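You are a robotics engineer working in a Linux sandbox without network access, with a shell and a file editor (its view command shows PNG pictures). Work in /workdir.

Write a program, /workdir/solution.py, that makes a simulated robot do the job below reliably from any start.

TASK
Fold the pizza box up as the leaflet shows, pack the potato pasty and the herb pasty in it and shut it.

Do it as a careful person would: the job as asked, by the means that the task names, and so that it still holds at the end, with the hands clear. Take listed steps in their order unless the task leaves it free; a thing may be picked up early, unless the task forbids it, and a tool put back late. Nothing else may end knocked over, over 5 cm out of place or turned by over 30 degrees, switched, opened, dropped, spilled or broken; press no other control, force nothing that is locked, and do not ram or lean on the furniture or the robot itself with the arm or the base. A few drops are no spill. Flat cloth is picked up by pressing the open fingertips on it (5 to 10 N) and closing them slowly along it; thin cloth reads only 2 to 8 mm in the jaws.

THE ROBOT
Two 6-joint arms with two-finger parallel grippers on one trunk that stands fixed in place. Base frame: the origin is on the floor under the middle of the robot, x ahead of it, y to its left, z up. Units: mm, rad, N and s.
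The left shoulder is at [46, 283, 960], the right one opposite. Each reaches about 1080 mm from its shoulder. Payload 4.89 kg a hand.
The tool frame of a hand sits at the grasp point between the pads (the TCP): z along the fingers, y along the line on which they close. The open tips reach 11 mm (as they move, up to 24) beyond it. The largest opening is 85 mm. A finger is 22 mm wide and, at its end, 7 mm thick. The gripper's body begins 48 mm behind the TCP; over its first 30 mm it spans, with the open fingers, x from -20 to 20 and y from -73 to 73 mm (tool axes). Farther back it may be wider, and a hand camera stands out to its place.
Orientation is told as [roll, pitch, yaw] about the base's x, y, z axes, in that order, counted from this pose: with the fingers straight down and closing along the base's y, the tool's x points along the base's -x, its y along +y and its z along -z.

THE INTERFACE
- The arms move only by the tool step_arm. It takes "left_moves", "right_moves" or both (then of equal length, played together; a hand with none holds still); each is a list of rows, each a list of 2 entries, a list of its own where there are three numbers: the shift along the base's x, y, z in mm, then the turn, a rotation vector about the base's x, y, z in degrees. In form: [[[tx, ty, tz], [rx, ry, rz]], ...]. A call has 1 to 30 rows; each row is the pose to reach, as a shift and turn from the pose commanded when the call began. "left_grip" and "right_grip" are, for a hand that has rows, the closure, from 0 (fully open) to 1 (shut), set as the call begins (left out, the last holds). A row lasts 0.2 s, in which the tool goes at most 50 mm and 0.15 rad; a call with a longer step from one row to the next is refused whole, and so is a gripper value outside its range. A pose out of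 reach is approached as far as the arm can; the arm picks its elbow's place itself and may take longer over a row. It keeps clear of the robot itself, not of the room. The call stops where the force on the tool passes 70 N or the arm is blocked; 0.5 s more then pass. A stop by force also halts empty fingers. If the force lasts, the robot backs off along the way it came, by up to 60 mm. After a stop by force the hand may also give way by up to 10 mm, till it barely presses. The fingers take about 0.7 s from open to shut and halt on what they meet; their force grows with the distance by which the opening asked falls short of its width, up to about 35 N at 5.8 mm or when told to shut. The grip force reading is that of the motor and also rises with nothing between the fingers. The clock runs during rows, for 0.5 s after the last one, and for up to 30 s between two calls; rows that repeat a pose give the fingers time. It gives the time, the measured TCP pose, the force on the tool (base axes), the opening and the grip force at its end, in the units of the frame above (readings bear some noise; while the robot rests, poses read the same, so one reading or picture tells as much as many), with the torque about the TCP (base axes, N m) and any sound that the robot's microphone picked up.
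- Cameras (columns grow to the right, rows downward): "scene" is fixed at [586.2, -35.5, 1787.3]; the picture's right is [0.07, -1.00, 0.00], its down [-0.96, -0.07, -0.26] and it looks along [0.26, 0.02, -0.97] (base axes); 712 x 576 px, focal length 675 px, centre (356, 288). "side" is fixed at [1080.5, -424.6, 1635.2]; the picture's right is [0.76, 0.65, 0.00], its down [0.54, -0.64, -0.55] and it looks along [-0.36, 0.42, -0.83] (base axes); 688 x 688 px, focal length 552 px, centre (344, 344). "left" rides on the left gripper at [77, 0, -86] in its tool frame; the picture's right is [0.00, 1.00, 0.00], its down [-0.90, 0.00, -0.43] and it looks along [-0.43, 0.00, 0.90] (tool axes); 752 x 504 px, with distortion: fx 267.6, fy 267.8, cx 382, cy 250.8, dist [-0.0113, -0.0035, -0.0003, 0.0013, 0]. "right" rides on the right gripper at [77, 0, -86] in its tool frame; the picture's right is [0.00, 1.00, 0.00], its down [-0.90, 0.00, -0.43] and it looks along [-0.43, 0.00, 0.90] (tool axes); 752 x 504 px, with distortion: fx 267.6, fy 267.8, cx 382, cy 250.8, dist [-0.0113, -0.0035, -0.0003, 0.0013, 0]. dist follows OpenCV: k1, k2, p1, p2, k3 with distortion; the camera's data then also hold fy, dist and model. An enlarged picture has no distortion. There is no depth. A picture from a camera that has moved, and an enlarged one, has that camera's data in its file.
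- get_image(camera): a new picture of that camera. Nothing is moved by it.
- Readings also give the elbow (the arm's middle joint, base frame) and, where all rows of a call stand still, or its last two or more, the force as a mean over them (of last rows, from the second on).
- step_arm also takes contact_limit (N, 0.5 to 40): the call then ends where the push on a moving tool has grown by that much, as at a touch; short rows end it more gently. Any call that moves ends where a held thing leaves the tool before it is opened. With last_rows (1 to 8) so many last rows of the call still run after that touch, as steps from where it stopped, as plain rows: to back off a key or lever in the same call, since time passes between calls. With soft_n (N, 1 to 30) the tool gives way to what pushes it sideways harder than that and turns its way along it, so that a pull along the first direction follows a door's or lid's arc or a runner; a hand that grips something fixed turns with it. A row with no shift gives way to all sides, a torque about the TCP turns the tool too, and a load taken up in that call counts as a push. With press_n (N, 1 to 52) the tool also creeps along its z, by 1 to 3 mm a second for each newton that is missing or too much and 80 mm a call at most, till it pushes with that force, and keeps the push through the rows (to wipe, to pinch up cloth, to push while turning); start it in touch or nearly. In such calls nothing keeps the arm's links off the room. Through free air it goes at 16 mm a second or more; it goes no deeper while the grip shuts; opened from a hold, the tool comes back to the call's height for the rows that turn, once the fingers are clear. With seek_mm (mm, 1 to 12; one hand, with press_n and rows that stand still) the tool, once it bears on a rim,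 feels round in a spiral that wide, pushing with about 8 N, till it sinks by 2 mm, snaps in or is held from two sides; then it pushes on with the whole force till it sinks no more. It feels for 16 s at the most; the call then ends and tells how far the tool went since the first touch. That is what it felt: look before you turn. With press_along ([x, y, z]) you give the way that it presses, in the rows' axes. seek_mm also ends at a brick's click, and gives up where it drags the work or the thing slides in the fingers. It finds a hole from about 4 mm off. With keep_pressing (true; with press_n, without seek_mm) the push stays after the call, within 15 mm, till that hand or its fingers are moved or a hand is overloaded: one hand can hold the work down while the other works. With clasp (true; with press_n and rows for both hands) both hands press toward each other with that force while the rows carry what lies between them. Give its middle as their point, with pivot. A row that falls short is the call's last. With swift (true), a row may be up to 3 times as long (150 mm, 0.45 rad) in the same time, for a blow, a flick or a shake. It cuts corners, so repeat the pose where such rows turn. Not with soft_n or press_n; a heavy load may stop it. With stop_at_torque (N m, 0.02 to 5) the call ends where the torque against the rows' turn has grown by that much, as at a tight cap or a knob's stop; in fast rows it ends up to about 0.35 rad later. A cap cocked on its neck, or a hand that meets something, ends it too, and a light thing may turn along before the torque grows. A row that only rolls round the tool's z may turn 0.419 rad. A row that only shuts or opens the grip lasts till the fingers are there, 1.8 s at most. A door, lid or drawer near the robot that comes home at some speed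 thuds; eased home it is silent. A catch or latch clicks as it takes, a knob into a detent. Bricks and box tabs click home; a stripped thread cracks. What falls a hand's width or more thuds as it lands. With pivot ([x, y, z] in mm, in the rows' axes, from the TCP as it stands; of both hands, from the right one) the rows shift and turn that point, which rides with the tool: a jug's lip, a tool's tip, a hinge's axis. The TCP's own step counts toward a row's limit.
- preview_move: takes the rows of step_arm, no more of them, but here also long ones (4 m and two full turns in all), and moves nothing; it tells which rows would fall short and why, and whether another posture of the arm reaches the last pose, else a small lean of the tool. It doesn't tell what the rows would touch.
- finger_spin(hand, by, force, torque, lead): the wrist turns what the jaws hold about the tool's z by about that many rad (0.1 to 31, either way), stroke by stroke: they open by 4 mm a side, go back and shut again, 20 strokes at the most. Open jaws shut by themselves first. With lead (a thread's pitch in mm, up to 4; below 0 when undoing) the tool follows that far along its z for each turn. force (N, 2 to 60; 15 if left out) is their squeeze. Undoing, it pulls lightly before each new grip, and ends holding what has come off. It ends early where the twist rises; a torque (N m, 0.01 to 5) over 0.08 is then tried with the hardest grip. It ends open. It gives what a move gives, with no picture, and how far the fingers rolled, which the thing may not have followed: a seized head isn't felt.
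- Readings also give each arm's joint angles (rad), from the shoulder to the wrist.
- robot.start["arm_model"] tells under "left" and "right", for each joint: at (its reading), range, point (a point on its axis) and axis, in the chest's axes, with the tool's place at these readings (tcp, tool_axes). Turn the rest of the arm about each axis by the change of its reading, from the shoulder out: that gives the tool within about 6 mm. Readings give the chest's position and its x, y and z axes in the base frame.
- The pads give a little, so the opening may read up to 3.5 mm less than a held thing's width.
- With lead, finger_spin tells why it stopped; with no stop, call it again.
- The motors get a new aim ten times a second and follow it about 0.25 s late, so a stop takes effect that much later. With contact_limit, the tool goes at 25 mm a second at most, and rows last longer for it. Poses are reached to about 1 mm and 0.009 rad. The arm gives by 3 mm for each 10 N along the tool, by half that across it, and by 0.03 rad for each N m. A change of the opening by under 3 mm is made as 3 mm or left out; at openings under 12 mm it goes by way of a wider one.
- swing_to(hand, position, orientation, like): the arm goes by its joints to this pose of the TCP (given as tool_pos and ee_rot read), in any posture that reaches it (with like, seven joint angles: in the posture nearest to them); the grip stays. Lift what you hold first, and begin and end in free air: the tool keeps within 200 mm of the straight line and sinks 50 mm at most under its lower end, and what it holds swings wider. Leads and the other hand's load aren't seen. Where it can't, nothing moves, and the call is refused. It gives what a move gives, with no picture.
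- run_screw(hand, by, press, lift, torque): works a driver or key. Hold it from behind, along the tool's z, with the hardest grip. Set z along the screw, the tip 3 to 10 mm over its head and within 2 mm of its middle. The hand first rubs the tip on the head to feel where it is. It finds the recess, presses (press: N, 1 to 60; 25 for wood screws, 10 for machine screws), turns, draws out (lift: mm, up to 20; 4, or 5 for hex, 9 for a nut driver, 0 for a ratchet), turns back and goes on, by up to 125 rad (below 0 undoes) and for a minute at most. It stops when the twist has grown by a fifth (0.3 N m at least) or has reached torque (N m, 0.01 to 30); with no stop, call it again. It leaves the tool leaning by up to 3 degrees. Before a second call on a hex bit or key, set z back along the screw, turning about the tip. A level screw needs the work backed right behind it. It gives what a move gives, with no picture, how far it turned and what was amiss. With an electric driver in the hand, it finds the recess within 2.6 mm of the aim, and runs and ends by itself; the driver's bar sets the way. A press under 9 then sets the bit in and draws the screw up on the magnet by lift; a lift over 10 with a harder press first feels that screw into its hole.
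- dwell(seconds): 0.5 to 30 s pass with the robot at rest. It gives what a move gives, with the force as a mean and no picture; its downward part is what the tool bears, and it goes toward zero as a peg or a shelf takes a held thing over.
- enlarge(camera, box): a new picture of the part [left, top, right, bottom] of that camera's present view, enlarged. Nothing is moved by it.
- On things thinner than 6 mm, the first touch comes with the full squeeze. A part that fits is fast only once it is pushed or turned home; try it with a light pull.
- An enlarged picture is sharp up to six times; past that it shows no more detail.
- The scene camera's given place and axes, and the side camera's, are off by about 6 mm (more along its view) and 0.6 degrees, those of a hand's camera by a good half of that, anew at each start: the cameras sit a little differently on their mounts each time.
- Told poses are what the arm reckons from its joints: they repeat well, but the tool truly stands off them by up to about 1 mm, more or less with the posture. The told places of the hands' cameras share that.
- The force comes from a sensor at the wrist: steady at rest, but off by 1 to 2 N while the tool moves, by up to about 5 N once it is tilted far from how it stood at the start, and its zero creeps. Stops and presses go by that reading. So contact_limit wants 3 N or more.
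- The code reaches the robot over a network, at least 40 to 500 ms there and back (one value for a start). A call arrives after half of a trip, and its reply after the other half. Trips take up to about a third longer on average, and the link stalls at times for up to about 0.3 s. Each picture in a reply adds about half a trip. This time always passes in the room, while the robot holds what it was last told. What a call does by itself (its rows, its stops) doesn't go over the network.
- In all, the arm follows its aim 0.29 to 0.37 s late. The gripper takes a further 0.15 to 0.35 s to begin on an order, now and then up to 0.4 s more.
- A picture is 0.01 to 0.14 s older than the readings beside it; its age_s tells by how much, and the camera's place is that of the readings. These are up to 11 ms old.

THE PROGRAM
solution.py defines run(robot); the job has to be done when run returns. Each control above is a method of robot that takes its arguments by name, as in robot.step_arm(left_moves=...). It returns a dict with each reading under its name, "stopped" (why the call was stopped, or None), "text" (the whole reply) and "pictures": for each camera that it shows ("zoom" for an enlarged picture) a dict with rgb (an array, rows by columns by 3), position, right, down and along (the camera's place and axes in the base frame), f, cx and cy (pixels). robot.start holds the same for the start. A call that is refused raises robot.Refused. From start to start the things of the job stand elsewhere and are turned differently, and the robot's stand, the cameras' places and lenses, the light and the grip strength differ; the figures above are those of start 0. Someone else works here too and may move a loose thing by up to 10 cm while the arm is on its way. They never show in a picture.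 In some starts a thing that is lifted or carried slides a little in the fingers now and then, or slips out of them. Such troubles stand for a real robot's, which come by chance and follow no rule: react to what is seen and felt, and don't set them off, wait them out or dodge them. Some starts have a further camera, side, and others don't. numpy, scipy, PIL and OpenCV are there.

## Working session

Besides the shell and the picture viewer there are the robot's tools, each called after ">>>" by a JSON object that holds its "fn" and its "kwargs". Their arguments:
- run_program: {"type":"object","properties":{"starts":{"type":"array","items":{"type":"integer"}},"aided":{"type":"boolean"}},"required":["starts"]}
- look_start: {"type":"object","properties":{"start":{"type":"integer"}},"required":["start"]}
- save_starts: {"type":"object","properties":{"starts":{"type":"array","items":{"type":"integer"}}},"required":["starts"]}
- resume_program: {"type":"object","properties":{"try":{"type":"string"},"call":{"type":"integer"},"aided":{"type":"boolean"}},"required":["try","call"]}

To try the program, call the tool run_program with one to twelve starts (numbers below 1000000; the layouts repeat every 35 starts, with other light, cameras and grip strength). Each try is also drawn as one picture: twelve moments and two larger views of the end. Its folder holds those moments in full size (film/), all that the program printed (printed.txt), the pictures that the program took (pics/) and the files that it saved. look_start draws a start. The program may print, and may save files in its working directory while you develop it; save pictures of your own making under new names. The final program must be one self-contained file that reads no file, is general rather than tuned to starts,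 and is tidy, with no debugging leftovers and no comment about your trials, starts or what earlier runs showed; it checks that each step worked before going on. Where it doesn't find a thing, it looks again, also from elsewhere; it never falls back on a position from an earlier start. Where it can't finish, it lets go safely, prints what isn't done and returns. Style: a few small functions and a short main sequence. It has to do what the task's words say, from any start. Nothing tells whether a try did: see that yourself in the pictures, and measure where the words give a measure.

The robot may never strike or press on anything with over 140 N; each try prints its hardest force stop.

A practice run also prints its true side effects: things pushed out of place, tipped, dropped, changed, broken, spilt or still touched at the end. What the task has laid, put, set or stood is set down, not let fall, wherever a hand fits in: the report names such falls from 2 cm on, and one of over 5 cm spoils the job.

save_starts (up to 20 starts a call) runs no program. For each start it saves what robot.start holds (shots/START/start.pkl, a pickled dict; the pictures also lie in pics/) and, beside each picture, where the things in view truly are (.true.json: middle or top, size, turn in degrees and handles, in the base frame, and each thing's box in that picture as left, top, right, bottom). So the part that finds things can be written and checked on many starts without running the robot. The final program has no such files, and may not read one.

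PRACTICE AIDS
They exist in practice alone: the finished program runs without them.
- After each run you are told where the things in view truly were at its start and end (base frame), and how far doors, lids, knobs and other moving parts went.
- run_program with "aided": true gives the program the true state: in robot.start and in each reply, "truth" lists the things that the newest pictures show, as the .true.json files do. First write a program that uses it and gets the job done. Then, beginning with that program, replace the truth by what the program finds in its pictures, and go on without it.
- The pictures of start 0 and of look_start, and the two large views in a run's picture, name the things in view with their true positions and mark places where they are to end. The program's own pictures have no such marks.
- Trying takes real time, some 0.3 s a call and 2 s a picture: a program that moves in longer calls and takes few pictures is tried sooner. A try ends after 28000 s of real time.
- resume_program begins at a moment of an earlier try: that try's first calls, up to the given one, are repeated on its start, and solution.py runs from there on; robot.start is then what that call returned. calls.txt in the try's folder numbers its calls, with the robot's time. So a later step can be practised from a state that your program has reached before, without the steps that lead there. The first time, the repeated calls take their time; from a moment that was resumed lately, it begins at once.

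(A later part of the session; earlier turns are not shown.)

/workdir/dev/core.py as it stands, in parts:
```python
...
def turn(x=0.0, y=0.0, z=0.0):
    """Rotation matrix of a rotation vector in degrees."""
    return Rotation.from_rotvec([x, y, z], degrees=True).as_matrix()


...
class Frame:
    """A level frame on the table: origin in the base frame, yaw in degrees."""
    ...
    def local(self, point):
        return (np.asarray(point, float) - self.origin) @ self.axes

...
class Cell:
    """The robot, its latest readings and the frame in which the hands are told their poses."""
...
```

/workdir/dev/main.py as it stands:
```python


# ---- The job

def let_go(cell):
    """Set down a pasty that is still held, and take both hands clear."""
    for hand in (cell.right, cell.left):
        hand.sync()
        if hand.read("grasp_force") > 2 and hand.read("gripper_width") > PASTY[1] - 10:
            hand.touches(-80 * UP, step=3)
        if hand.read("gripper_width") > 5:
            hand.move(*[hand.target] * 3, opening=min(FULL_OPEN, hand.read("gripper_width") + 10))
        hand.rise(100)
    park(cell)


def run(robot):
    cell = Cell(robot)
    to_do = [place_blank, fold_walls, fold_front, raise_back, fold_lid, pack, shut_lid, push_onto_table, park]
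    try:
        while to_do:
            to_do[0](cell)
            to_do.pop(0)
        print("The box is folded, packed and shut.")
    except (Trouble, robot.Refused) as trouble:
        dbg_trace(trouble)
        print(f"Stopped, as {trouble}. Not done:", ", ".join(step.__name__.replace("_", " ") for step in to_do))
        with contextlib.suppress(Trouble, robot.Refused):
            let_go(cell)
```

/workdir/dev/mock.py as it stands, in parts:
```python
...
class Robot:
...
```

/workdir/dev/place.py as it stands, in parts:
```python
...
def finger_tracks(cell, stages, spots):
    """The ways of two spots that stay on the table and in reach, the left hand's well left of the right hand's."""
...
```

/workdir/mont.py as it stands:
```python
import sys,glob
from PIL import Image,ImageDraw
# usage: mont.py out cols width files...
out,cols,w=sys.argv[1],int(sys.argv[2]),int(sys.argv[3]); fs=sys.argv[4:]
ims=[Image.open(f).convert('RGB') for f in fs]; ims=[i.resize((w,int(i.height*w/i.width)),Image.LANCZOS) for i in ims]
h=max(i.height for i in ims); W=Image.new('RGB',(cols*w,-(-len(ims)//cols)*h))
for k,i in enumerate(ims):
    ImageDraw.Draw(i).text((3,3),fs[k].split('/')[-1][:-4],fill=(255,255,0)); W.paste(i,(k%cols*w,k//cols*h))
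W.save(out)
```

```bash
cd /workdir; cat dev/place.py; cat mk.sh; ls runs | tail -20
```

```text
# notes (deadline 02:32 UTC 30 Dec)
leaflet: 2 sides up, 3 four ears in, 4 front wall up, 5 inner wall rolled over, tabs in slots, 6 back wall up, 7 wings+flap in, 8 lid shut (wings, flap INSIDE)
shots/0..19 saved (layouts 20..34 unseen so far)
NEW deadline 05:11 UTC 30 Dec
box frame: origin base centre, v toward lid (yaw0: +y), u = +x at yaw0. table z=740, card 3mm. hinges: sides u=+-81.4 (49 tall), ears v=+-83.1 (55 long), back wall v=86.6, lid v=135.7, flap v=298.5 (40), wings u=+-77 (38), front v=-86.7, top -135.7, inner -142.3 (len ~48)
pasties 109x52x22 on board (top z 752), 100 apart. box x 730..850,y -40..262,yaw -29..50. arms UR5e, axis1 at (60,+-420), tool-down reach ~920


# ---- Bringing the blank to the table's edge

# The blank is folded with its near side over the table's edge, where a finger gets under it.
WORK_Y, FROM_EDGE = 170.0, 52.0
LOOKOUTS = ((WORK_Y, 240), (WORK_Y - 70, 330), (WORK_Y + 70, 330))
MIDDLE, TURN_Y, FARTHEST, HANDS_APART = 73.0 * V, 280.0, 1050.0, 130.0
# Where fingertips may press: on lid and floor, or on the small outer panels, which turn with less slip.
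INNER_SPOTS = [(30, 230), (30, 200), (30, 170), (30, 140), (0, -60), (30, 0), (60, 30)]
RIM_SPOTS = [(side * u, v) for side in (1, -1)
             for u, v in ((45, -111), (106, -112), (106, -45), (106, 45), (106, 111), (45, 111), (97, 230))]


def lean_to_reach(distance):
    """How far the wrist has to lean toward the shoulder for the fingers to get so far from it."""
    return np.degrees(np.arcsin(np.clip((distance - 830) / 300, 0, 0.75)))


def reaching(hand, point):
    away = hand.away(point)[:2]
    return attitude(*(-lean_to_reach(np.linalg.norm(away)) * away / np.linalg.norm(away)))


def park(cell):
    """Both hands up and aside, out of the cameras' way."""
    cell.frame = Frame()
    cell.travel({hand: [((hand.aim[0][0], hand.aim[0][1], 1000), hand.aim[1]), ((500, y, 1020), attitude())]
                 for hand, y in ((cell.left, 450), (cell.right, -350))})


def view_from(hand, x, y, height, spin=0.0):
    """A picture from the hand's camera, with the hand at a place over the table."""
    place = np.array([x, y, TABLE_HEIGHT + height])
    hand.cell.frame = Frame()
    hand.travel((place, attitude()), *[(place, attitude(spin=spin))] * 2, opening=0)
    return hand.picture()


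def survey(cell):
    """Calibrate the left hand's camera on the blank, seen from three sides, and find the table's edge."""
    rough = table_edge(cell.picture("scene")) or table_edge(cell.left.picture())
    if rough is None:
        raise Trouble("the table was not found")
    for y, height in LOOKOUTS:
        pictures = [view_from(cell.left, rough + 100, y, height, spin) for spin in (90, -90, 0)]
        blank, error, length = fit_outline(pictures, search_blank(pictures[-1]))
        edge = table_edge(remounted(pictures[-1], error))
        dbg_blank(cell, blank, error, length, edge)
        if length > 600 and edge is not None and abs(edge - rough) < 40:
            cell.left.mount_error, cell.edge = error, edge
            return blank
    raise Trouble("the flat box was not found")


def find_blank(cell):
    for y, height in LOOKOUTS:
        picture = view_from(cell.left, cell.edge + 100, y, height)
        blank, _, length = fit_outline([picture], search_blank(picture), doubt=MOUNT_DOUBT / 20)
        dbg_blank(cell, blank, _, length, None)
        if length > 450:
            return blank
    raise Trouble("the flat box was not found")


def finger_tracks(cell, stages, spots):
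    """The ways of two spots that stay on the table and in reach, the left hand's well left of the right hand's."""
    tracks = [np.array([frame.point((u, v, CARD)) for frame in stages]) for u, v in spots]
    lefts, rights = ([track for track in tracks if track[:, 0].min() > cell.edge + 30
                      and np.linalg.norm(hand.away(track), axis=1).max() < FARTHEST]
                     for hand in (cell.left, cell.right))
    pairs = [((left - right)[:, 1].min(), left, right) for left in lefts for right in rights]
    apart, left, right = max(pairs, key=lambda pair: pair[0], default=(0, None, None))
    return {cell.left: left, cell.right: right} if apart > HANDS_APART else {}


def drag(cell, stages, spots):
    """Slide the blank through some poses under two fingertips; tells whether the hands had room for that."""
    paths = {}
    for hand, track in finger_tracks(cell, stages, spots).items():
        rot = min((reaching(hand, point) for point in track), key=lambda r: -r[2, 2])
        paths[hand] = [tip_at(point + 3 * UP, rot, -UP) for point in track]
    if not paths:
        return False
    press = {"press_n": 18, "press_along": [0, 0, -1]}
    cell.travel({hand: [shifted(path[0], 70 * UP)] for hand, path in paths.items()}, opening=0)
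    cell.move({hand: path[:1] for hand, path in paths.items()}, step=25)
    cell.move({hand: path[:1] * 7 for hand, path in paths.items()}, **press)
    cell.move({hand: path[1:] for hand, path in paths.items()}, step=24, **press)
    dbg('dragged', cell.left, cell.right.force, pic=False)
    cell.move({hand: [shifted(path[-1], 90 * UP), shifted(path[-1], [0, aside, 160])]
               for (hand, path), aside in zip(paths.items(), (0, -200))})
    cell.left.sync()
    cell.right.sync()
    return True


def turn_round(cell, start):
    """Swing a blank that lies far askew part of the way round, about its middle and clear of board and leaflet."""
    pivot = np.array([cell.edge + 80, TURN_Y, TABLE_HEIGHT])
    for by in (50, 35, 20, 0):
        yaws = start.yaw - np.sign(start.yaw) * np.linspace(0, by, 7)
        if drag(cell, [start] + [Frame(pivot - turn(z=yaw) @ MIDDLE, yaw) for yaw in yaws], RIM_SPOTS):
            break


def slide_to(cell, start, goal):
    """Slide the blank by a detour: held so it turns only while it travels, and so it clears the board."""
    way = goal.origin - start.origin
    stages = [Frame(start.origin + share * way + (1 - abs(2 * share - 1)) * 60 * V,
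                    start.yaw + share * (goal.yaw - start.yaw)) for share in np.linspace(0, 1, 7)]
    return drag(cell, stages, INNER_SPOTS)


def place_blank(cell):
    """Bring the blank to the table's edge, square to it and between the arms."""
    park(cell)
    blank, ends = survey(cell), [(0, -190, 0), (0, 280, 0)]
    goal = Frame((cell.edge + FROM_EDGE, WORK_Y, TABLE_HEIGHT))
    for _ in range(14):
        if abs(blank.yaw) > 55 or not slide_to(cell, blank, Frame(goal.origin - 5 * U)):
            turn_round(cell, blank)
        blank = find_blank(cell)
        misses = blank.point(ends) - goal.point(ends)
        if np.all(np.abs(misses[:, :2] + [2, 0]) < [[7, 20], [12, 20]]):
            cell.frame = blank
            return
    raise Trouble("the flat box would not slide to the table's edge")

#!/bin/bash
cd /workdir
if [ "$1" = final ]; then cat dev/{core,see,place,fold,lid,pack,main}.py | grep -v '^ *dbg' | python3 -c "
import sys,re
print(re.sub(r'\n{4,}','\n\n\n',sys.stdin.read()).rstrip())" > solution.py
else (cat dev/{core,see,place,fold,lid,pack}.py; sed 's/^def run(/def real_run(/' dev/main.py; cat dev/dbg.py dev/$1.py) > solution.py; fi
056_start21
056_start22
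056_start23
056_start24
056_start25
056_start26
056_start27
056_start28
056_start29
057_start30
057_start31
057_start32
057_start33
057_start34
058_start104
058_start18
058_start24
058_start25
058_start34
058_start69
```

```bash
cd /workdir; cat runs/058_start24/printed.txt | tail -40; tail -15 runs/058_start24/calls.txt | cut -c1-400
```

```text
13s blank [749.4  85.9 740. ] -1.6 mid [751.4 158.8] len 961.6666666666666 edge 582.4 true ([748.0, 85.0, 741.0], -1.0)
26s dragged: e=[ 3.8  0.2 -3.6] F=[ 7.7  0.9 17.1] w=0.0  [ 6.7 -2.  17.2]
30s blank [675.3 197.8 740. ] 0.1 mid [ 92.8 270.8] len 890.0 edge None true ([674.0, 197.0, 742.0], 0.0)
42s dragged: e=[ 0.8  3.3 -6.4] F=[-3.3  7.7 14. ] w=0.0  [ 6.3 -2.  18.9]
47s blank [605.6 225.1 740. ] -39.6 mid [ 69.7 281.3] len 905.0 edge None true ([604.0, 224.0, 742.0], -40.0)
59s dragged: e=[-0.2  1.2 -3.5] F=[-6.8  5.6 17.8] w=0.0  [ 7.  -1.2 17.4]
64s blank [583.  270.5 740. ] -78.6 mid [ 72.2 285. ] len 715.0 edge None true ([581.0, 270.0, 741.0], -79.0)
76s dragged: e=[-0.3  1.9 -3.7] F=[-6.1  5.2 17.9] w=0.0  [ 6.9  3.6 18.5]
81s blank [599.4 317.7 740. ] -121.0 mid [ 79.6 280.1] len 775.0 edge None true ([598.0, 317.0, 742.0], -121.0)
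  91s EXTRA None stopped in row 7 (left hand): the force on the tool passed its limit at 70 N (the readings are from after the stop); the commanded pose is now the measured one
EXC Trouble('a move was cut short: stopped in row 7 (left hand): the force on the tool passed its limit at 70 N (the readings are from after the stop); the commanded pose is now the measured one') ['main:1331', 'drag:536', 'move:122']
26 59.3 s step_arm
27 61.6 s step_arm
28 63.8 s step_arm
29 64.1 s get_image
30 68.2 s step_arm
31 70.6 s step_arm
32 72.9 s step_arm
33 76.5 s step_arm
34 78.8 s step_arm
35 80.7 s step_arm
36 81.1 s get_image
37 84.7 s step_arm
38 86.2 s step_arm
39 88.5 s step_arm
40 90.8 s step_arm
```

View /workdir/runs/058_start24/film.png

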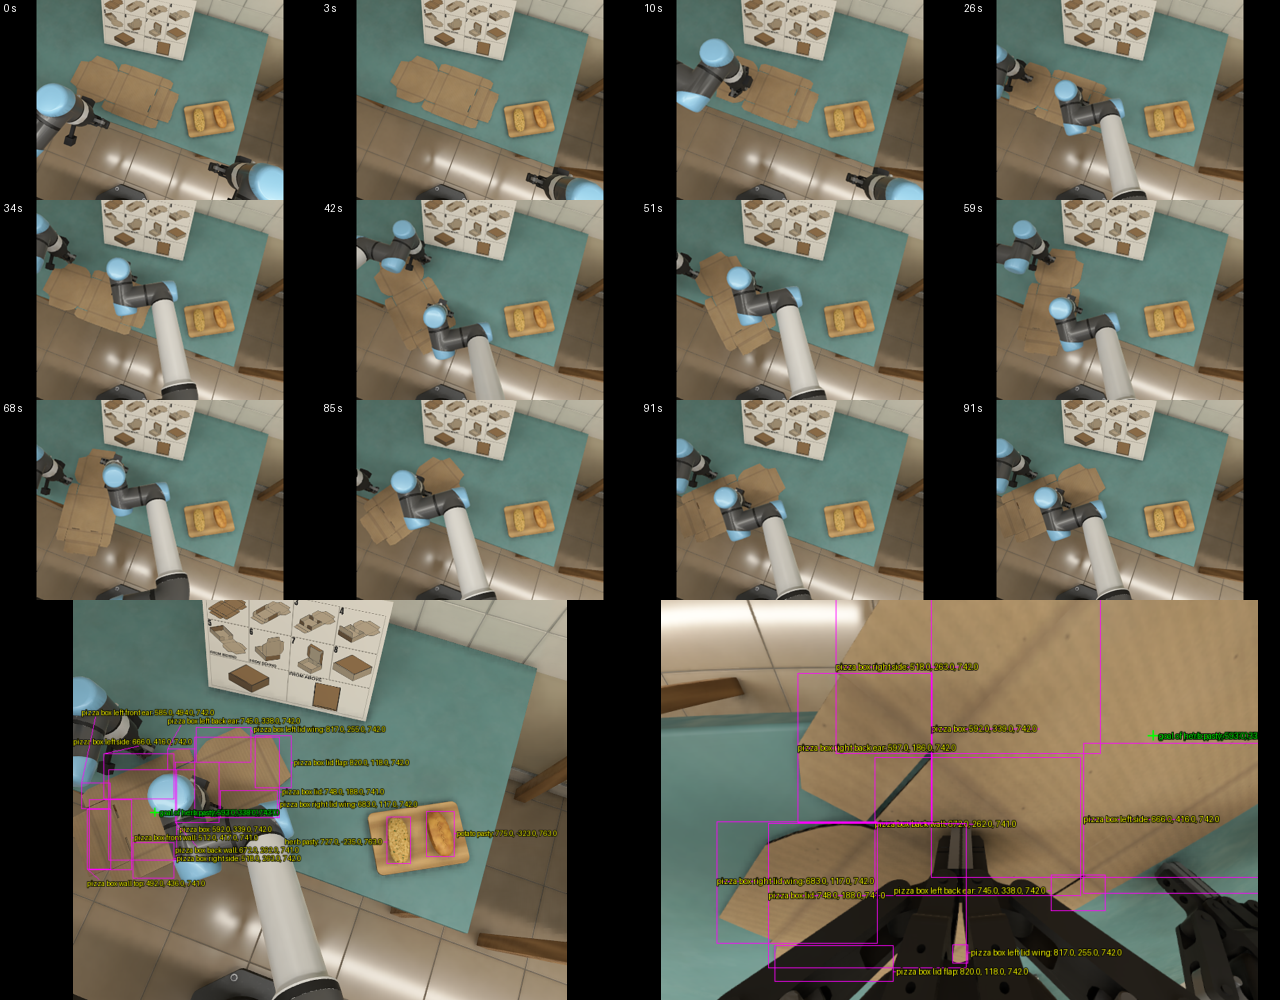

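```bash
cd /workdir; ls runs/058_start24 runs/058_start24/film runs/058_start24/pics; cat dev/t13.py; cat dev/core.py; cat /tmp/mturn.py
```

```text
runs/058_start24:
calls.txt
film
film.png
pics
printed.txt
solution.py

runs/058_start24/film:
00_0s.png
01_3s.png
02_10s.png
03_26s.png
04_34s.png
05_42s.png
06_51s.png
07_59s.png
08_68s.png
09_85s.png
10_91s.png
11_91s.png

runs/058_start24/pics:
000_left.json
000_left.png
000_right.json
000_right.png
000_scene.json
000_scene.png
000_side.json
000_side.png
002_scene.json
002_scene.png
004_left.json
004_left.png
007_left.json
007_left.png
009_left.json
009_left.png
018_left.json
018_left.png
027_left.json
027_left.png
036_left.json
036_left.png
045_left.json
045_left.png
def main(robot):
    robot=watch(robot); cell=Cell(robot)
    b=TRUTH['pizza box']
    if abs(b['yaw'])<90:
        sign=-1 if b['yaw']<10 else 1
        park(cell); blank=survey(cell); pivot=np.array([cell.edge+80,TURN_Y,TABLE_HEIGHT])
        slide_to(cell,blank,Frame(pivot-MIDDLE)); blank=find_blank(cell)
        for _ in range(7):
            if abs(blank.yaw)>150: break
            for by in (50,35,20):
                yaws=blank.yaw+sign*np.linspace(0,min(by,172-abs(blank.yaw)),7)
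                if drag(cell,[blank]+[Frame(pivot-turn(z=y)@MIDDLE,y) for y in yaws],RIM_SPOTS): break
            blank=find_blank(cell)
        print('--- scrambled')
    place_blank(cell); print('placed',cell.frame.origin,cell.frame.yaw,cell.edge)
"""Fold the pizza box up from its flat blank, pack the two pasties in it and shut it.

The blank is slid to the table's edge and folded in the leaflet's order, one hand holding it while the other folds.
Lengths are in mm, angles in degrees and forces in N.
"""
import contextlib
import re

import cv2
import numpy as np
from scipy import ndimage
from scipy.spatial.transform import Rotation

# ---- Poses and moves

# The gripper, in the tool frame.
DOWN = np.diag([-1.0, 1.0, -1.0])
PAD_HALF_WIDTH, PAD_THICK, TIP_SHUT, FULL_OPEN = 11.0, 7.5, 24.2, 85.0
U, V, UP = np.eye(3)


class Trouble(Exception):
    """A step did not work."""


def until_done(step, *arguments, tries=4):
    """Repeat a step until it tells that it worked."""
    if not any(step(*arguments) for _ in range(tries)):
        raise Trouble(f"'{step.__name__.replace('_', ' ')}' failed {tries} times")


def cos_sin(degrees):
    return np.cos(np.radians(degrees)), np.sin(np.radians(degrees))


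def turn(x=0.0, y=0.0, z=0.0):
    """Rotation matrix of a rotation vector in degrees."""
    return Rotation.from_rotvec([x, y, z], degrees=True).as_matrix()


def turn_between(a, b):
    return Rotation.from_matrix(b @ a.T).as_rotvec(degrees=True)


def attitude(lean_u=0.0, lean_v=0.0, spin=0.0):
    """Fingers down, spun about the vertical, then the wrist leant toward +u and +v."""
    return turn(-lean_v, lean_u) @ turn(z=spin) @ DOWN


def tip_depth(opening):
    """How far the fingertips reach beyond the TCP; the fingers swing on parallel links."""
    return TIP_SHUT - 57.0 + np.sqrt(57.2 ** 2 - (opening / 2 - 5.5) ** 2)


def tip_at(point, rot, toward=(0, 0, 0), opening=0.0):
    """TCP pose that puts the tips' middle, or their outermost edge `toward` a side, at point."""
    side = np.sign(np.round(rot.T @ np.asarray(toward, float), 2))
    offset = [side[0] * PAD_HALF_WIDTH, side[1] * (opening / 2 + PAD_THICK), tip_depth(opening)]
    return np.asarray(point, float) - rot @ offset, rot


def shifted(pose, by):
    return pose[0] + by, pose[1]


def blend(a, b, share):
    return a[0] + share * (b[0] - a[0]), turn(*share * turn_between(a[1], b[1])) @ a[1]


class Frame:
    """A level frame on the table: origin in the base frame, yaw in degrees."""

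    def __init__(self, origin=(0, 0, 0), yaw=0.0):
        self.origin, self.yaw, self.axes = np.array(origin, float), yaw, turn(z=yaw)

    def point(self, local):
        return self.origin + np.asarray(local, float) @ self.axes.T

    def local(self, point):
        return (np.asarray(point, float) - self.origin) @ self.axes

    def to_base(self, pose):
        return self.point(pose[0]), self.axes @ pose[1]

    def from_base(self, pose):
        return self.local(pose[0]), self.axes.T @ pose[1]


class Cell:
    """The robot, its latest readings and the frame in which the hands are told their poses."""

    def __init__(self, robot):
        self.robot, self.reading, self.frame = robot, robot.start, Frame()
        self.left, self.right = Hand(self, "left"), Hand(self, "right")
        self.edge, self.clicks = None, 0

    def wait(self, seconds):
        self.reading = self.robot.dwell(seconds=seconds)

    def picture(self, camera):
        return balanced(self.robot.get_image(camera=camera)["pictures"][camera])

    def move(self, paths, step=48.0, degrees=8.4, opening=None, carrying=False, **options):
        """Take each hand through its poses, all in step; returns why they were stopped, or None."""
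        rows = {hand: [hand.target] for hand in paths}
        for poses in zip(*paths.values()):
            legs = {hand: (rows[hand][-1], pose) for hand, pose in zip(paths, poses)}
            count = int(np.ceil(max(max(np.linalg.norm(b[0] - a[0]) / step, 1e-3,
                                        np.linalg.norm(turn_between(a[1], b[1])) / degrees)
                                    for a, b in legs.values())))
            for hand, leg in legs.items():
                rows[hand] += [blend(*leg, (k + 1) / count) for k in range(count)]
        for first in range(1, max(map(len, rows.values())), 30):
            stopped = self.step({hand: rows[hand][first:first + 30] for hand in paths}, opening, options)
            if "left the tool" in stopped and not carrying:
                row = re.search(r"row (\d+)", stopped)
                rest = {hand: rows[hand][first + (int(row[1]) - 1 if row else 0):] for hand in paths}
                return self.move(rest, step, degrees, opening, **options)
            if stopped and ("contact_limit" in options or "left the tool" in stopped):
                return stopped
            if stopped:
                raise Trouble(f"a move was cut short: {stopped}")
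            if not {"swift", "press_n"} & set(options) and any(hand.lag() > 25 for hand in paths):
                raise Trouble("a hand could not get to its place")
        return None

    def step(self, rows, opening, options):
        """One call of step_arm."""
        order = dict(options)
        for hand, poses in rows.items():
            order[hand.name + "_moves"] = [hand.row_to(pose) for pose in poses]
            if opening is not None:
                order[hand.name + "_grip"] = float(np.clip(1 - opening / FULL_OPEN, 0, 1))
            hand.aim = self.frame.to_base(poses[-1])
        self.reading = self.robot.step_arm(**order)
        self.clicks += str(self.reading.get("heard")).count("click")
        if self.reading["stopped"]:
            for hand in rows:
                hand.sync()
        return self.reading["stopped"] or ""

    def travel(self, paths, opening=None):
        """A quick move through free air; the hands have to arrive."""
        self.move(paths, step=70.0, degrees=16.0, opening=opening, swift=True)
        for again in (True, False):
            if any(hand.lag() > 3 for hand in paths):
                self.wait(0.5)
            astray = [hand for hand in paths if hand.lag() > 3]
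            for hand in astray:
                dbg('astray', hand, {k: v for k, v in self.reading.items() if k not in self.robot.start}, pic=False)
                hand.sync()
                if not again:
                    raise Trouble(f"the {hand.name} hand could not get to its place")
                hand.move(paths[hand][-1])


class Hand:
    """One arm: its readings and its moves, in the cell's frame."""

    def __init__(self, cell, name):
        self.cell, self.name = cell, name
        self.mount_error = np.zeros(6)
        self.sync()

    def read(self, key):
        return np.array(self.cell.reading[f"{self.name}_{key}"], float)

    def measured(self):
        return self.read("tool_pos"), Rotation.from_euler("xyz", self.read("ee_rot")).as_matrix() @ DOWN

    def sync(self):
        """Take the measured pose for the commanded one; right only in free air."""
        self.aim = self.measured()

    def lag(self):
        return np.linalg.norm(self.measured()[0] - self.aim[0])

    @property
    def pose(self):
        return self.cell.frame.from_base(self.measured())

    @property
    def target(self):
        return self.cell.frame.from_base(self.aim)

    @property
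    def force(self):
        key = "mean force" if f"{self.name}_mean force" in self.cell.reading else "wrist_force"
        return self.read(key) @ self.cell.frame.axes

    def picture(self):
        return remounted(self.cell.picture(self.name), self.mount_error)

    def row_to(self, pose):
        position, rot = self.cell.frame.to_base(pose)
        return [(position - self.aim[0]).tolist(), turn_between(self.aim[1], rot).tolist()]

    def reaches(self, pose):
        return "short" not in self.cell.robot.preview_move(**{self.name + "_moves": [self.row_to(pose)]})["text"]

    def away(self, point):
        """Level vector from the shoulder to a point."""
        start = self.cell.robot.start
        shoulder = np.add(start["chest position"], start["arm_model"][self.name]["point"][0])
        return (point - self.cell.frame.local(shoulder)) * [1, 1, 0]

    def move(self, *poses, **options):
        return self.cell.move({self: poses}, **options)

    def travel(self, *poses, opening=None):
        self.cell.travel({self: poses}, opening)

    def shift(self, by, **options):
        return self.move(shifted(self.target, by), **options)

    def touches(self, by, limit=3.0, step=2.0):
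        """Creep along `by`, no farther than to the first touch; tells whether there was one."""
        start, way = self.aim, self.cell.frame.axes @ by / np.linalg.norm(by)
        stopped = self.shift(by, contact_limit=limit, step=step)
        self.aim = shifted(start, way * ((self.aim[0] - start[0]) @ way))
        return bool(stopped)

    def feel(self, by, what, limit=3.0, step=2.0):
        if not self.touches(by, limit, step):
            raise Trouble(f"the {self.name} hand did not find {what}")

    def hold_and_leave(self, seconds, *way_off, **options):
        """Keep still for a while, then move off; returns the force that the work had put up."""
        self.cell.wait(seconds)
        held = self.force
        dbg('held', self)
        self.move(*way_off, **options)
        self.cell.wait(1.5)
        return held - self.force

    def press(self, newtons, what):
        """Feel down for something just below the fingers, press on it and keep pressing."""
        self.feel(-16 * UP, what, limit=4, step=3)
        self.move(*[shifted(self.target, [-2, 0, 0])] * 6, press_n=newtons, press_along=[0, 0, -1],
                  keep_pressing=True)

    def pin(self, rot, u, v, newtons=40.0):
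        """Hold the box down by its floor."""
        self.travel(tip_at((u, v, 110), rot), opening=0)
        self.move(tip_at((u, v, 11), rot, -UP))
        self.press(newtons, "the box's floor")

    def rise(self, by=110.0):
        """Come straight up from where the hand stands."""
        self.sync()
        self.shift(by * UP, swift=True)
        self.sync()


import sys; sys.path.insert(0,'/workdir/dev'); sys.path.insert(0,'/workdir')
import numpy as np, mock, solution as S, importlib
mock.DEPTH=4
S.dbg=lambda *a,**k:None
def trial(edge,mid,yaw,eff,show=False):
    r=mock.Robot(); cell=S.Cell(r); cell.edge=edge
    st={'b':S.Frame(np.array([*mid,740])-S.turn(z=yaw)@S.MIDDLE,yaw),'log':[],'far':0}
    S.Hand.picture=lambda h:None
    def survey(c): S.view_from(c.left,edge+100,170,240); return st['b']
    S.survey=survey; S.find_blank=survey
    ft=FT
    def tracks(c,stages,spots):
        t=ft(c,stages,spots)
        if not t: return t
        a,b=stages[0],stages[-1]
        y=a.yaw+eff*(b.yaw-a.yaw); st['b']=S.Frame(b.point(S.MIDDLE)-S.turn(z=y)@S.MIDDLE,y)
        st['far']=max([st['far']]+[f.point(np.c_[S.OUTLINE,0*S.OUTLINE[:,0]])[:,0].max()-edge for f in stages[1:]])
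        st['log'].append(f"{a.yaw:.0f}:"+'/'.join(','.join(str(int(round(x))) for x in a.local(k[0])[:2]) for k in t.values())); return t
    S.finger_tracks=tracks
    try: S.place_blank(cell); res='ok'
    except S.Trouble as e: res=str(e)
    L=r.log.values()
    print(edge,mid,yaw,eff,res,f"err{max(g['err'] for g in L):.0f} gap{min(g['gap'] for g in L):.0f} low{min(g['low'] for g in L):.0f} el{min(g['elbow'] for g in L):.2f} far{st['far']:.0f}",' '.join(st['log'][:5]))
FT=S.finger_tracks
if __name__=='__main__':
  for edge in (570,680):
    for yaw in (176,-178,150,-150,125,-125,100,-100,80,-80,60,-60,54,-54):
        trial(edge,(edge+(170 if abs(np.sin(np.radians(yaw)))<.6 else 100),220),yaw,0.85)
```

```bash
cd /workdir; python3 mont.py /tmp/m.png 2 700 runs/058_start24/film/09_85s.png runs/058_start24/film/10_91s.png; cat > /tmp/q.py <<'E'
import sys; sys.path.insert(0,'/workdir/dev'); sys.path.insert(0,'/workdir')
import numpy as np, mock, solution as S
r=mock.Robot(); cell=S.Cell(r); cell.edge=582.4
start=S.Frame((599.4,317.7,740),-121)
pivot=np.array([cell.edge+80,280,740])
for by in (50,35,20):
    yaws=start.yaw-np.linspace(0,by,7)
    st=[start]+[S.Frame(pivot-S.turn(z=y)@S.MIDDLE,y) for y in yaws]
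    t=S.finger_tracks(cell,st,S.RIM_SPOTS)
    print(by,{h.name:(start.local(k[0]).round(),k[0].round(),k[-1].round()) for h,k in t.items()})
    if t: print((t[cell.left]-t[cell.right]).round()); break
E
python3 /tmp/q.py; sed -n 1,200p dev/mock.py
```

```text
50 {'left': (array([-106.,  -45.,    3.]), array([615., 432., 743.]), array([749., 413., 743.])), 'right': (array([ 45., 111.,   3.]), array([671., 222., 743.]), array([624., 235., 743.]))}
[[-56. 210.   0.]
 [-56. 210.   0.]
 [-25. 216.   0.]
 [  7. 217.   0.]
 [ 38. 214.   0.]
 [ 69. 206.   0.]
 [ 98. 194.   0.]
 [125. 178.   0.]]
"""kinematic mock: python3 dev/mock.py x0 y0 [x0 y0 ...]; calls solution.mock_run(robot, frame)"""
import sys,pickle,numpy as np,traceback,importlib.util
from scipy.spatial.transform import Rotation as Rot
from scipy.spatial import cKDTree
import os; DEPTH=int(os.environ.get('D',2))
R0=np.diag([-1.,1,-1]); ST=pickle.load(open('/workdir/shots/0/start.pkl','rb'))
def rod(a,t):
    K=np.array([[0,-a[2],a[1]],[a[2],0,-a[0]],[-a[1],a[0],0]]); return np.eye(3)+np.sin(t)*K+(1-np.cos(t))*K@K
class Arm:
    def __init__(s,h):
        m=ST['arm_model'][h]; k=[0,1,3,4,5,6]
        s.q0=np.array(m['at'])[k]; s.P=np.array(m['point'])[k]+[0,0,960]; s.A=np.array(m['axis'])[k]; s.A/=np.linalg.norm(s.A,axis=1)[:,None]
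        s.rng=np.array(m['range'])[k]; s.t=np.array(m['tcp'])+[0,0,960]; s.R=Rot.from_matrix(np.array(m['tool_axes']).T).as_matrix(); s.q=s.q0.copy(); s.w=85.
        s.p,s.Q,_,_=s.fk(s.q)
    def fk(s,q):
        R=np.eye(3); t=np.zeros(3); P=[];A=[]
        for i in range(6):
            P.append(R@s.P[i]+t); A.append(R@s.A[i]); r=rod(s.A[i],q[i]-s.q0[i]); t=t+R@(s.P[i]-r@s.P[i]); R=R@r
        return R@s.t+t,R@s.R,np.array(P),np.array(A)
    def ik(s,p,Q):
        q=s.q.copy()
        for _ in range(40):
            t,R,P,A=s.fk(q); e=np.r_[(p-t)/300,Rot.from_matrix(Q@R.T).as_rotvec()]
            if np.abs(e).max()<1e-4: break
            J=np.vstack([np.cross(A,t-P).T/300,A.T]); d=np.linalg.solve(J.T@J+1e-4*np.eye(6),J.T@e); q=np.clip(q+d*min(1,.3/np.abs(d).max()),s.rng[:,0],s.rng[:,1])
        s.q=q; s.p,s.Q=p,Q; return np.abs(e).max()*300
    def spheres(s):
        t,R,P,A=s.fk(s.q); h=s.w/2; d=24.2-57+np.sqrt(57.2**2-(h-5.5)**2); L=[]
        for g in(1,-1):
            for x in(-7,0,7):
                for z in(4,12): L.append((x,g*(h+3.7),d-z,4))
                for z in(24,34): L.append((x,g*(h+7),d-z,7))
            for k in(0,.5,1):
                for x in(-8,8): L.append((x,g*((h+24)*(1-k)+(55+h/6)*k),(d-52)*(1-k)+(-66-h/2)*k,9))
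        L+=[(0,0,-68,20),(0,0,-105,38),(0,0,-140,40),(0,0,-180,42),(0,0,-215,45),(0,0,-255,48),(80,10,-97,20),(80,-10,-97,20),(55,0,-110,14)]
        L=np.array(L,float); S=[np.c_[L[:,:3]@R.T+t,L[:,3]]]
        w2=P[4]; w1=P[3]; ax=A[3]*np.sign(A[3]@(w1-w2))
        for a,b,r in((P[5],w2,45),(w2-A[4]*45,w2+A[4]*45,45),(w2,w1+ax*15,45),(w1,P[2]+ax*((w1-P[2])@ax),42)):
            S.append(np.array([[*(a+(b-a)*k),r] for k in np.linspace(0,1,int(np.linalg.norm(b-a)/25)+2)]))
        return np.vstack(S)
class Robot:
    class Refused(Exception): pass
    def __init__(s): s.a={h:Arm(h) for h in('left','right')}; s.t=0; s.log={}; s.start=s.reply()
    def reply(s,stopped=None):
        r={'t':s.t,'stopped':stopped,'text':'','pictures':{},'arm_model':ST['arm_model'],'chest position':[0,0,960.],'chest axes':np.eye(3).tolist()}
        for h,a in s.a.items():
            r.update({h+'_tool_pos':a.p,h+'_ee_rot':Rot.from_matrix(a.Q@R0.T).as_euler('xyz'),h+"_wrist_force":np.random.randn(3)*30,h+'_gripper_width':a.w,h+'_grasp_force':0,h+'_joint angles':np.insert(a.q,2,0)})
        return r
    def dwell(s,seconds): s.t+=seconds; return s.reply()
    def get_image(s,camera): return s.reply()
    def step_arm(s,**k):
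        st=[f for f in traceback.extract_stack() if f.filename.endswith('solution.py')]
        st=[f for f in st if f.name not in('move','travel','shift','feel','rise','pin','<module>')][:DEPTH]
        key=' '.join(str(f.lineno) for f in st)+' '+((st[-1].line or '')[:50] if st else '')
        g=s.log.setdefault(key,dict(err=0,elbow=9,lim=9,gap=999,low=999,w2=9,t=0)); t0=s.t; stop=None
        hs=[h for h in s.a if h+'_moves' in k]; base={h:(s.a[h].p,s.a[h].Q) for h in hs}; n=len(k[hs[0]+'_moves']); assert n<=30
        if 'contact_limit' in k: n=max(1,n//2); stop='stopped'
        for i in range(n):
            for h in hs:
                a=s.a[h]
                if h+'_grip' in k: a.w=85*(1-k[h+'_grip'])
                d,r=k[h+'_moves'][i]; p=base[h][0]+d; Q=Rot.from_rotvec(r,degrees=True).as_matrix()@base[h][1]; f=3 if k.get('swift') else 1
                assert np.linalg.norm(p-a.p)<=50*f and Rot.from_matrix(Q@a.Q.T).magnitude()<=.15*f
                g['err']=max(g['err'],a.ik(p,Q),100*(a.q[2]>2.74)*a.q[2]); g['elbow']=min(g['elbow'],a.q[2]); g['w2']=min(g['w2'],abs(np.sin(a.q[4])))
                g['lim']=min(g['lim'],np.minimum(a.q-a.rng[:,0],a.rng[:,1]-a.q)[[0,1,3,4,5]].min())
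            A,B=s.a['left'].spheres(),s.a['right'].spheres()
            g['gap']=min(g['gap'],(np.linalg.norm(A[:,None,:3]-B[None,:,:3],axis=2)-A[:,None,3]-B[None,:,3]).min())
            for h in hs: S=(A if h=='left' else B)[24+12:]; g['low']=min(g['low'],(S[:,2]-S[:,3]).min()-740)
            s.t+=.2
        s.t+=.8; g['t']+=s.t-t0; return s.reply(stop)
if __name__=='__main__':
    sp=importlib.util.spec_from_file_location('solution','/workdir/solution.py'); S=importlib.util.module_from_spec(sp); sp.loader.exec_module(S)
    S.dbg=lambda *a,**k:None; S.check=lambda *a,**k:None
    v=list(map(float,sys.argv[1:])); logs=[]
    for x,y in zip(v[::2],v[1::2]):
        r=Robot(); S.true_frame=lambda c:S.Frame([x,y,740],0); S.mock_run(r); logs.append(r.log)
    for k in logs[0]:
        print(f"{k[:60]:60}",' | '.join((f"ERR{g['err']:.0f} " if g['err']>.5 else '')+f"el{g['elbow']:.2f} lim{g['lim']:.1f} s{g['w2']:.1f} gap{g['gap']:.0f} low{g['low']:.0f}" for g in (l[k] for l in logs)),f"{logs[0][k]['t']:.0f}s")
```

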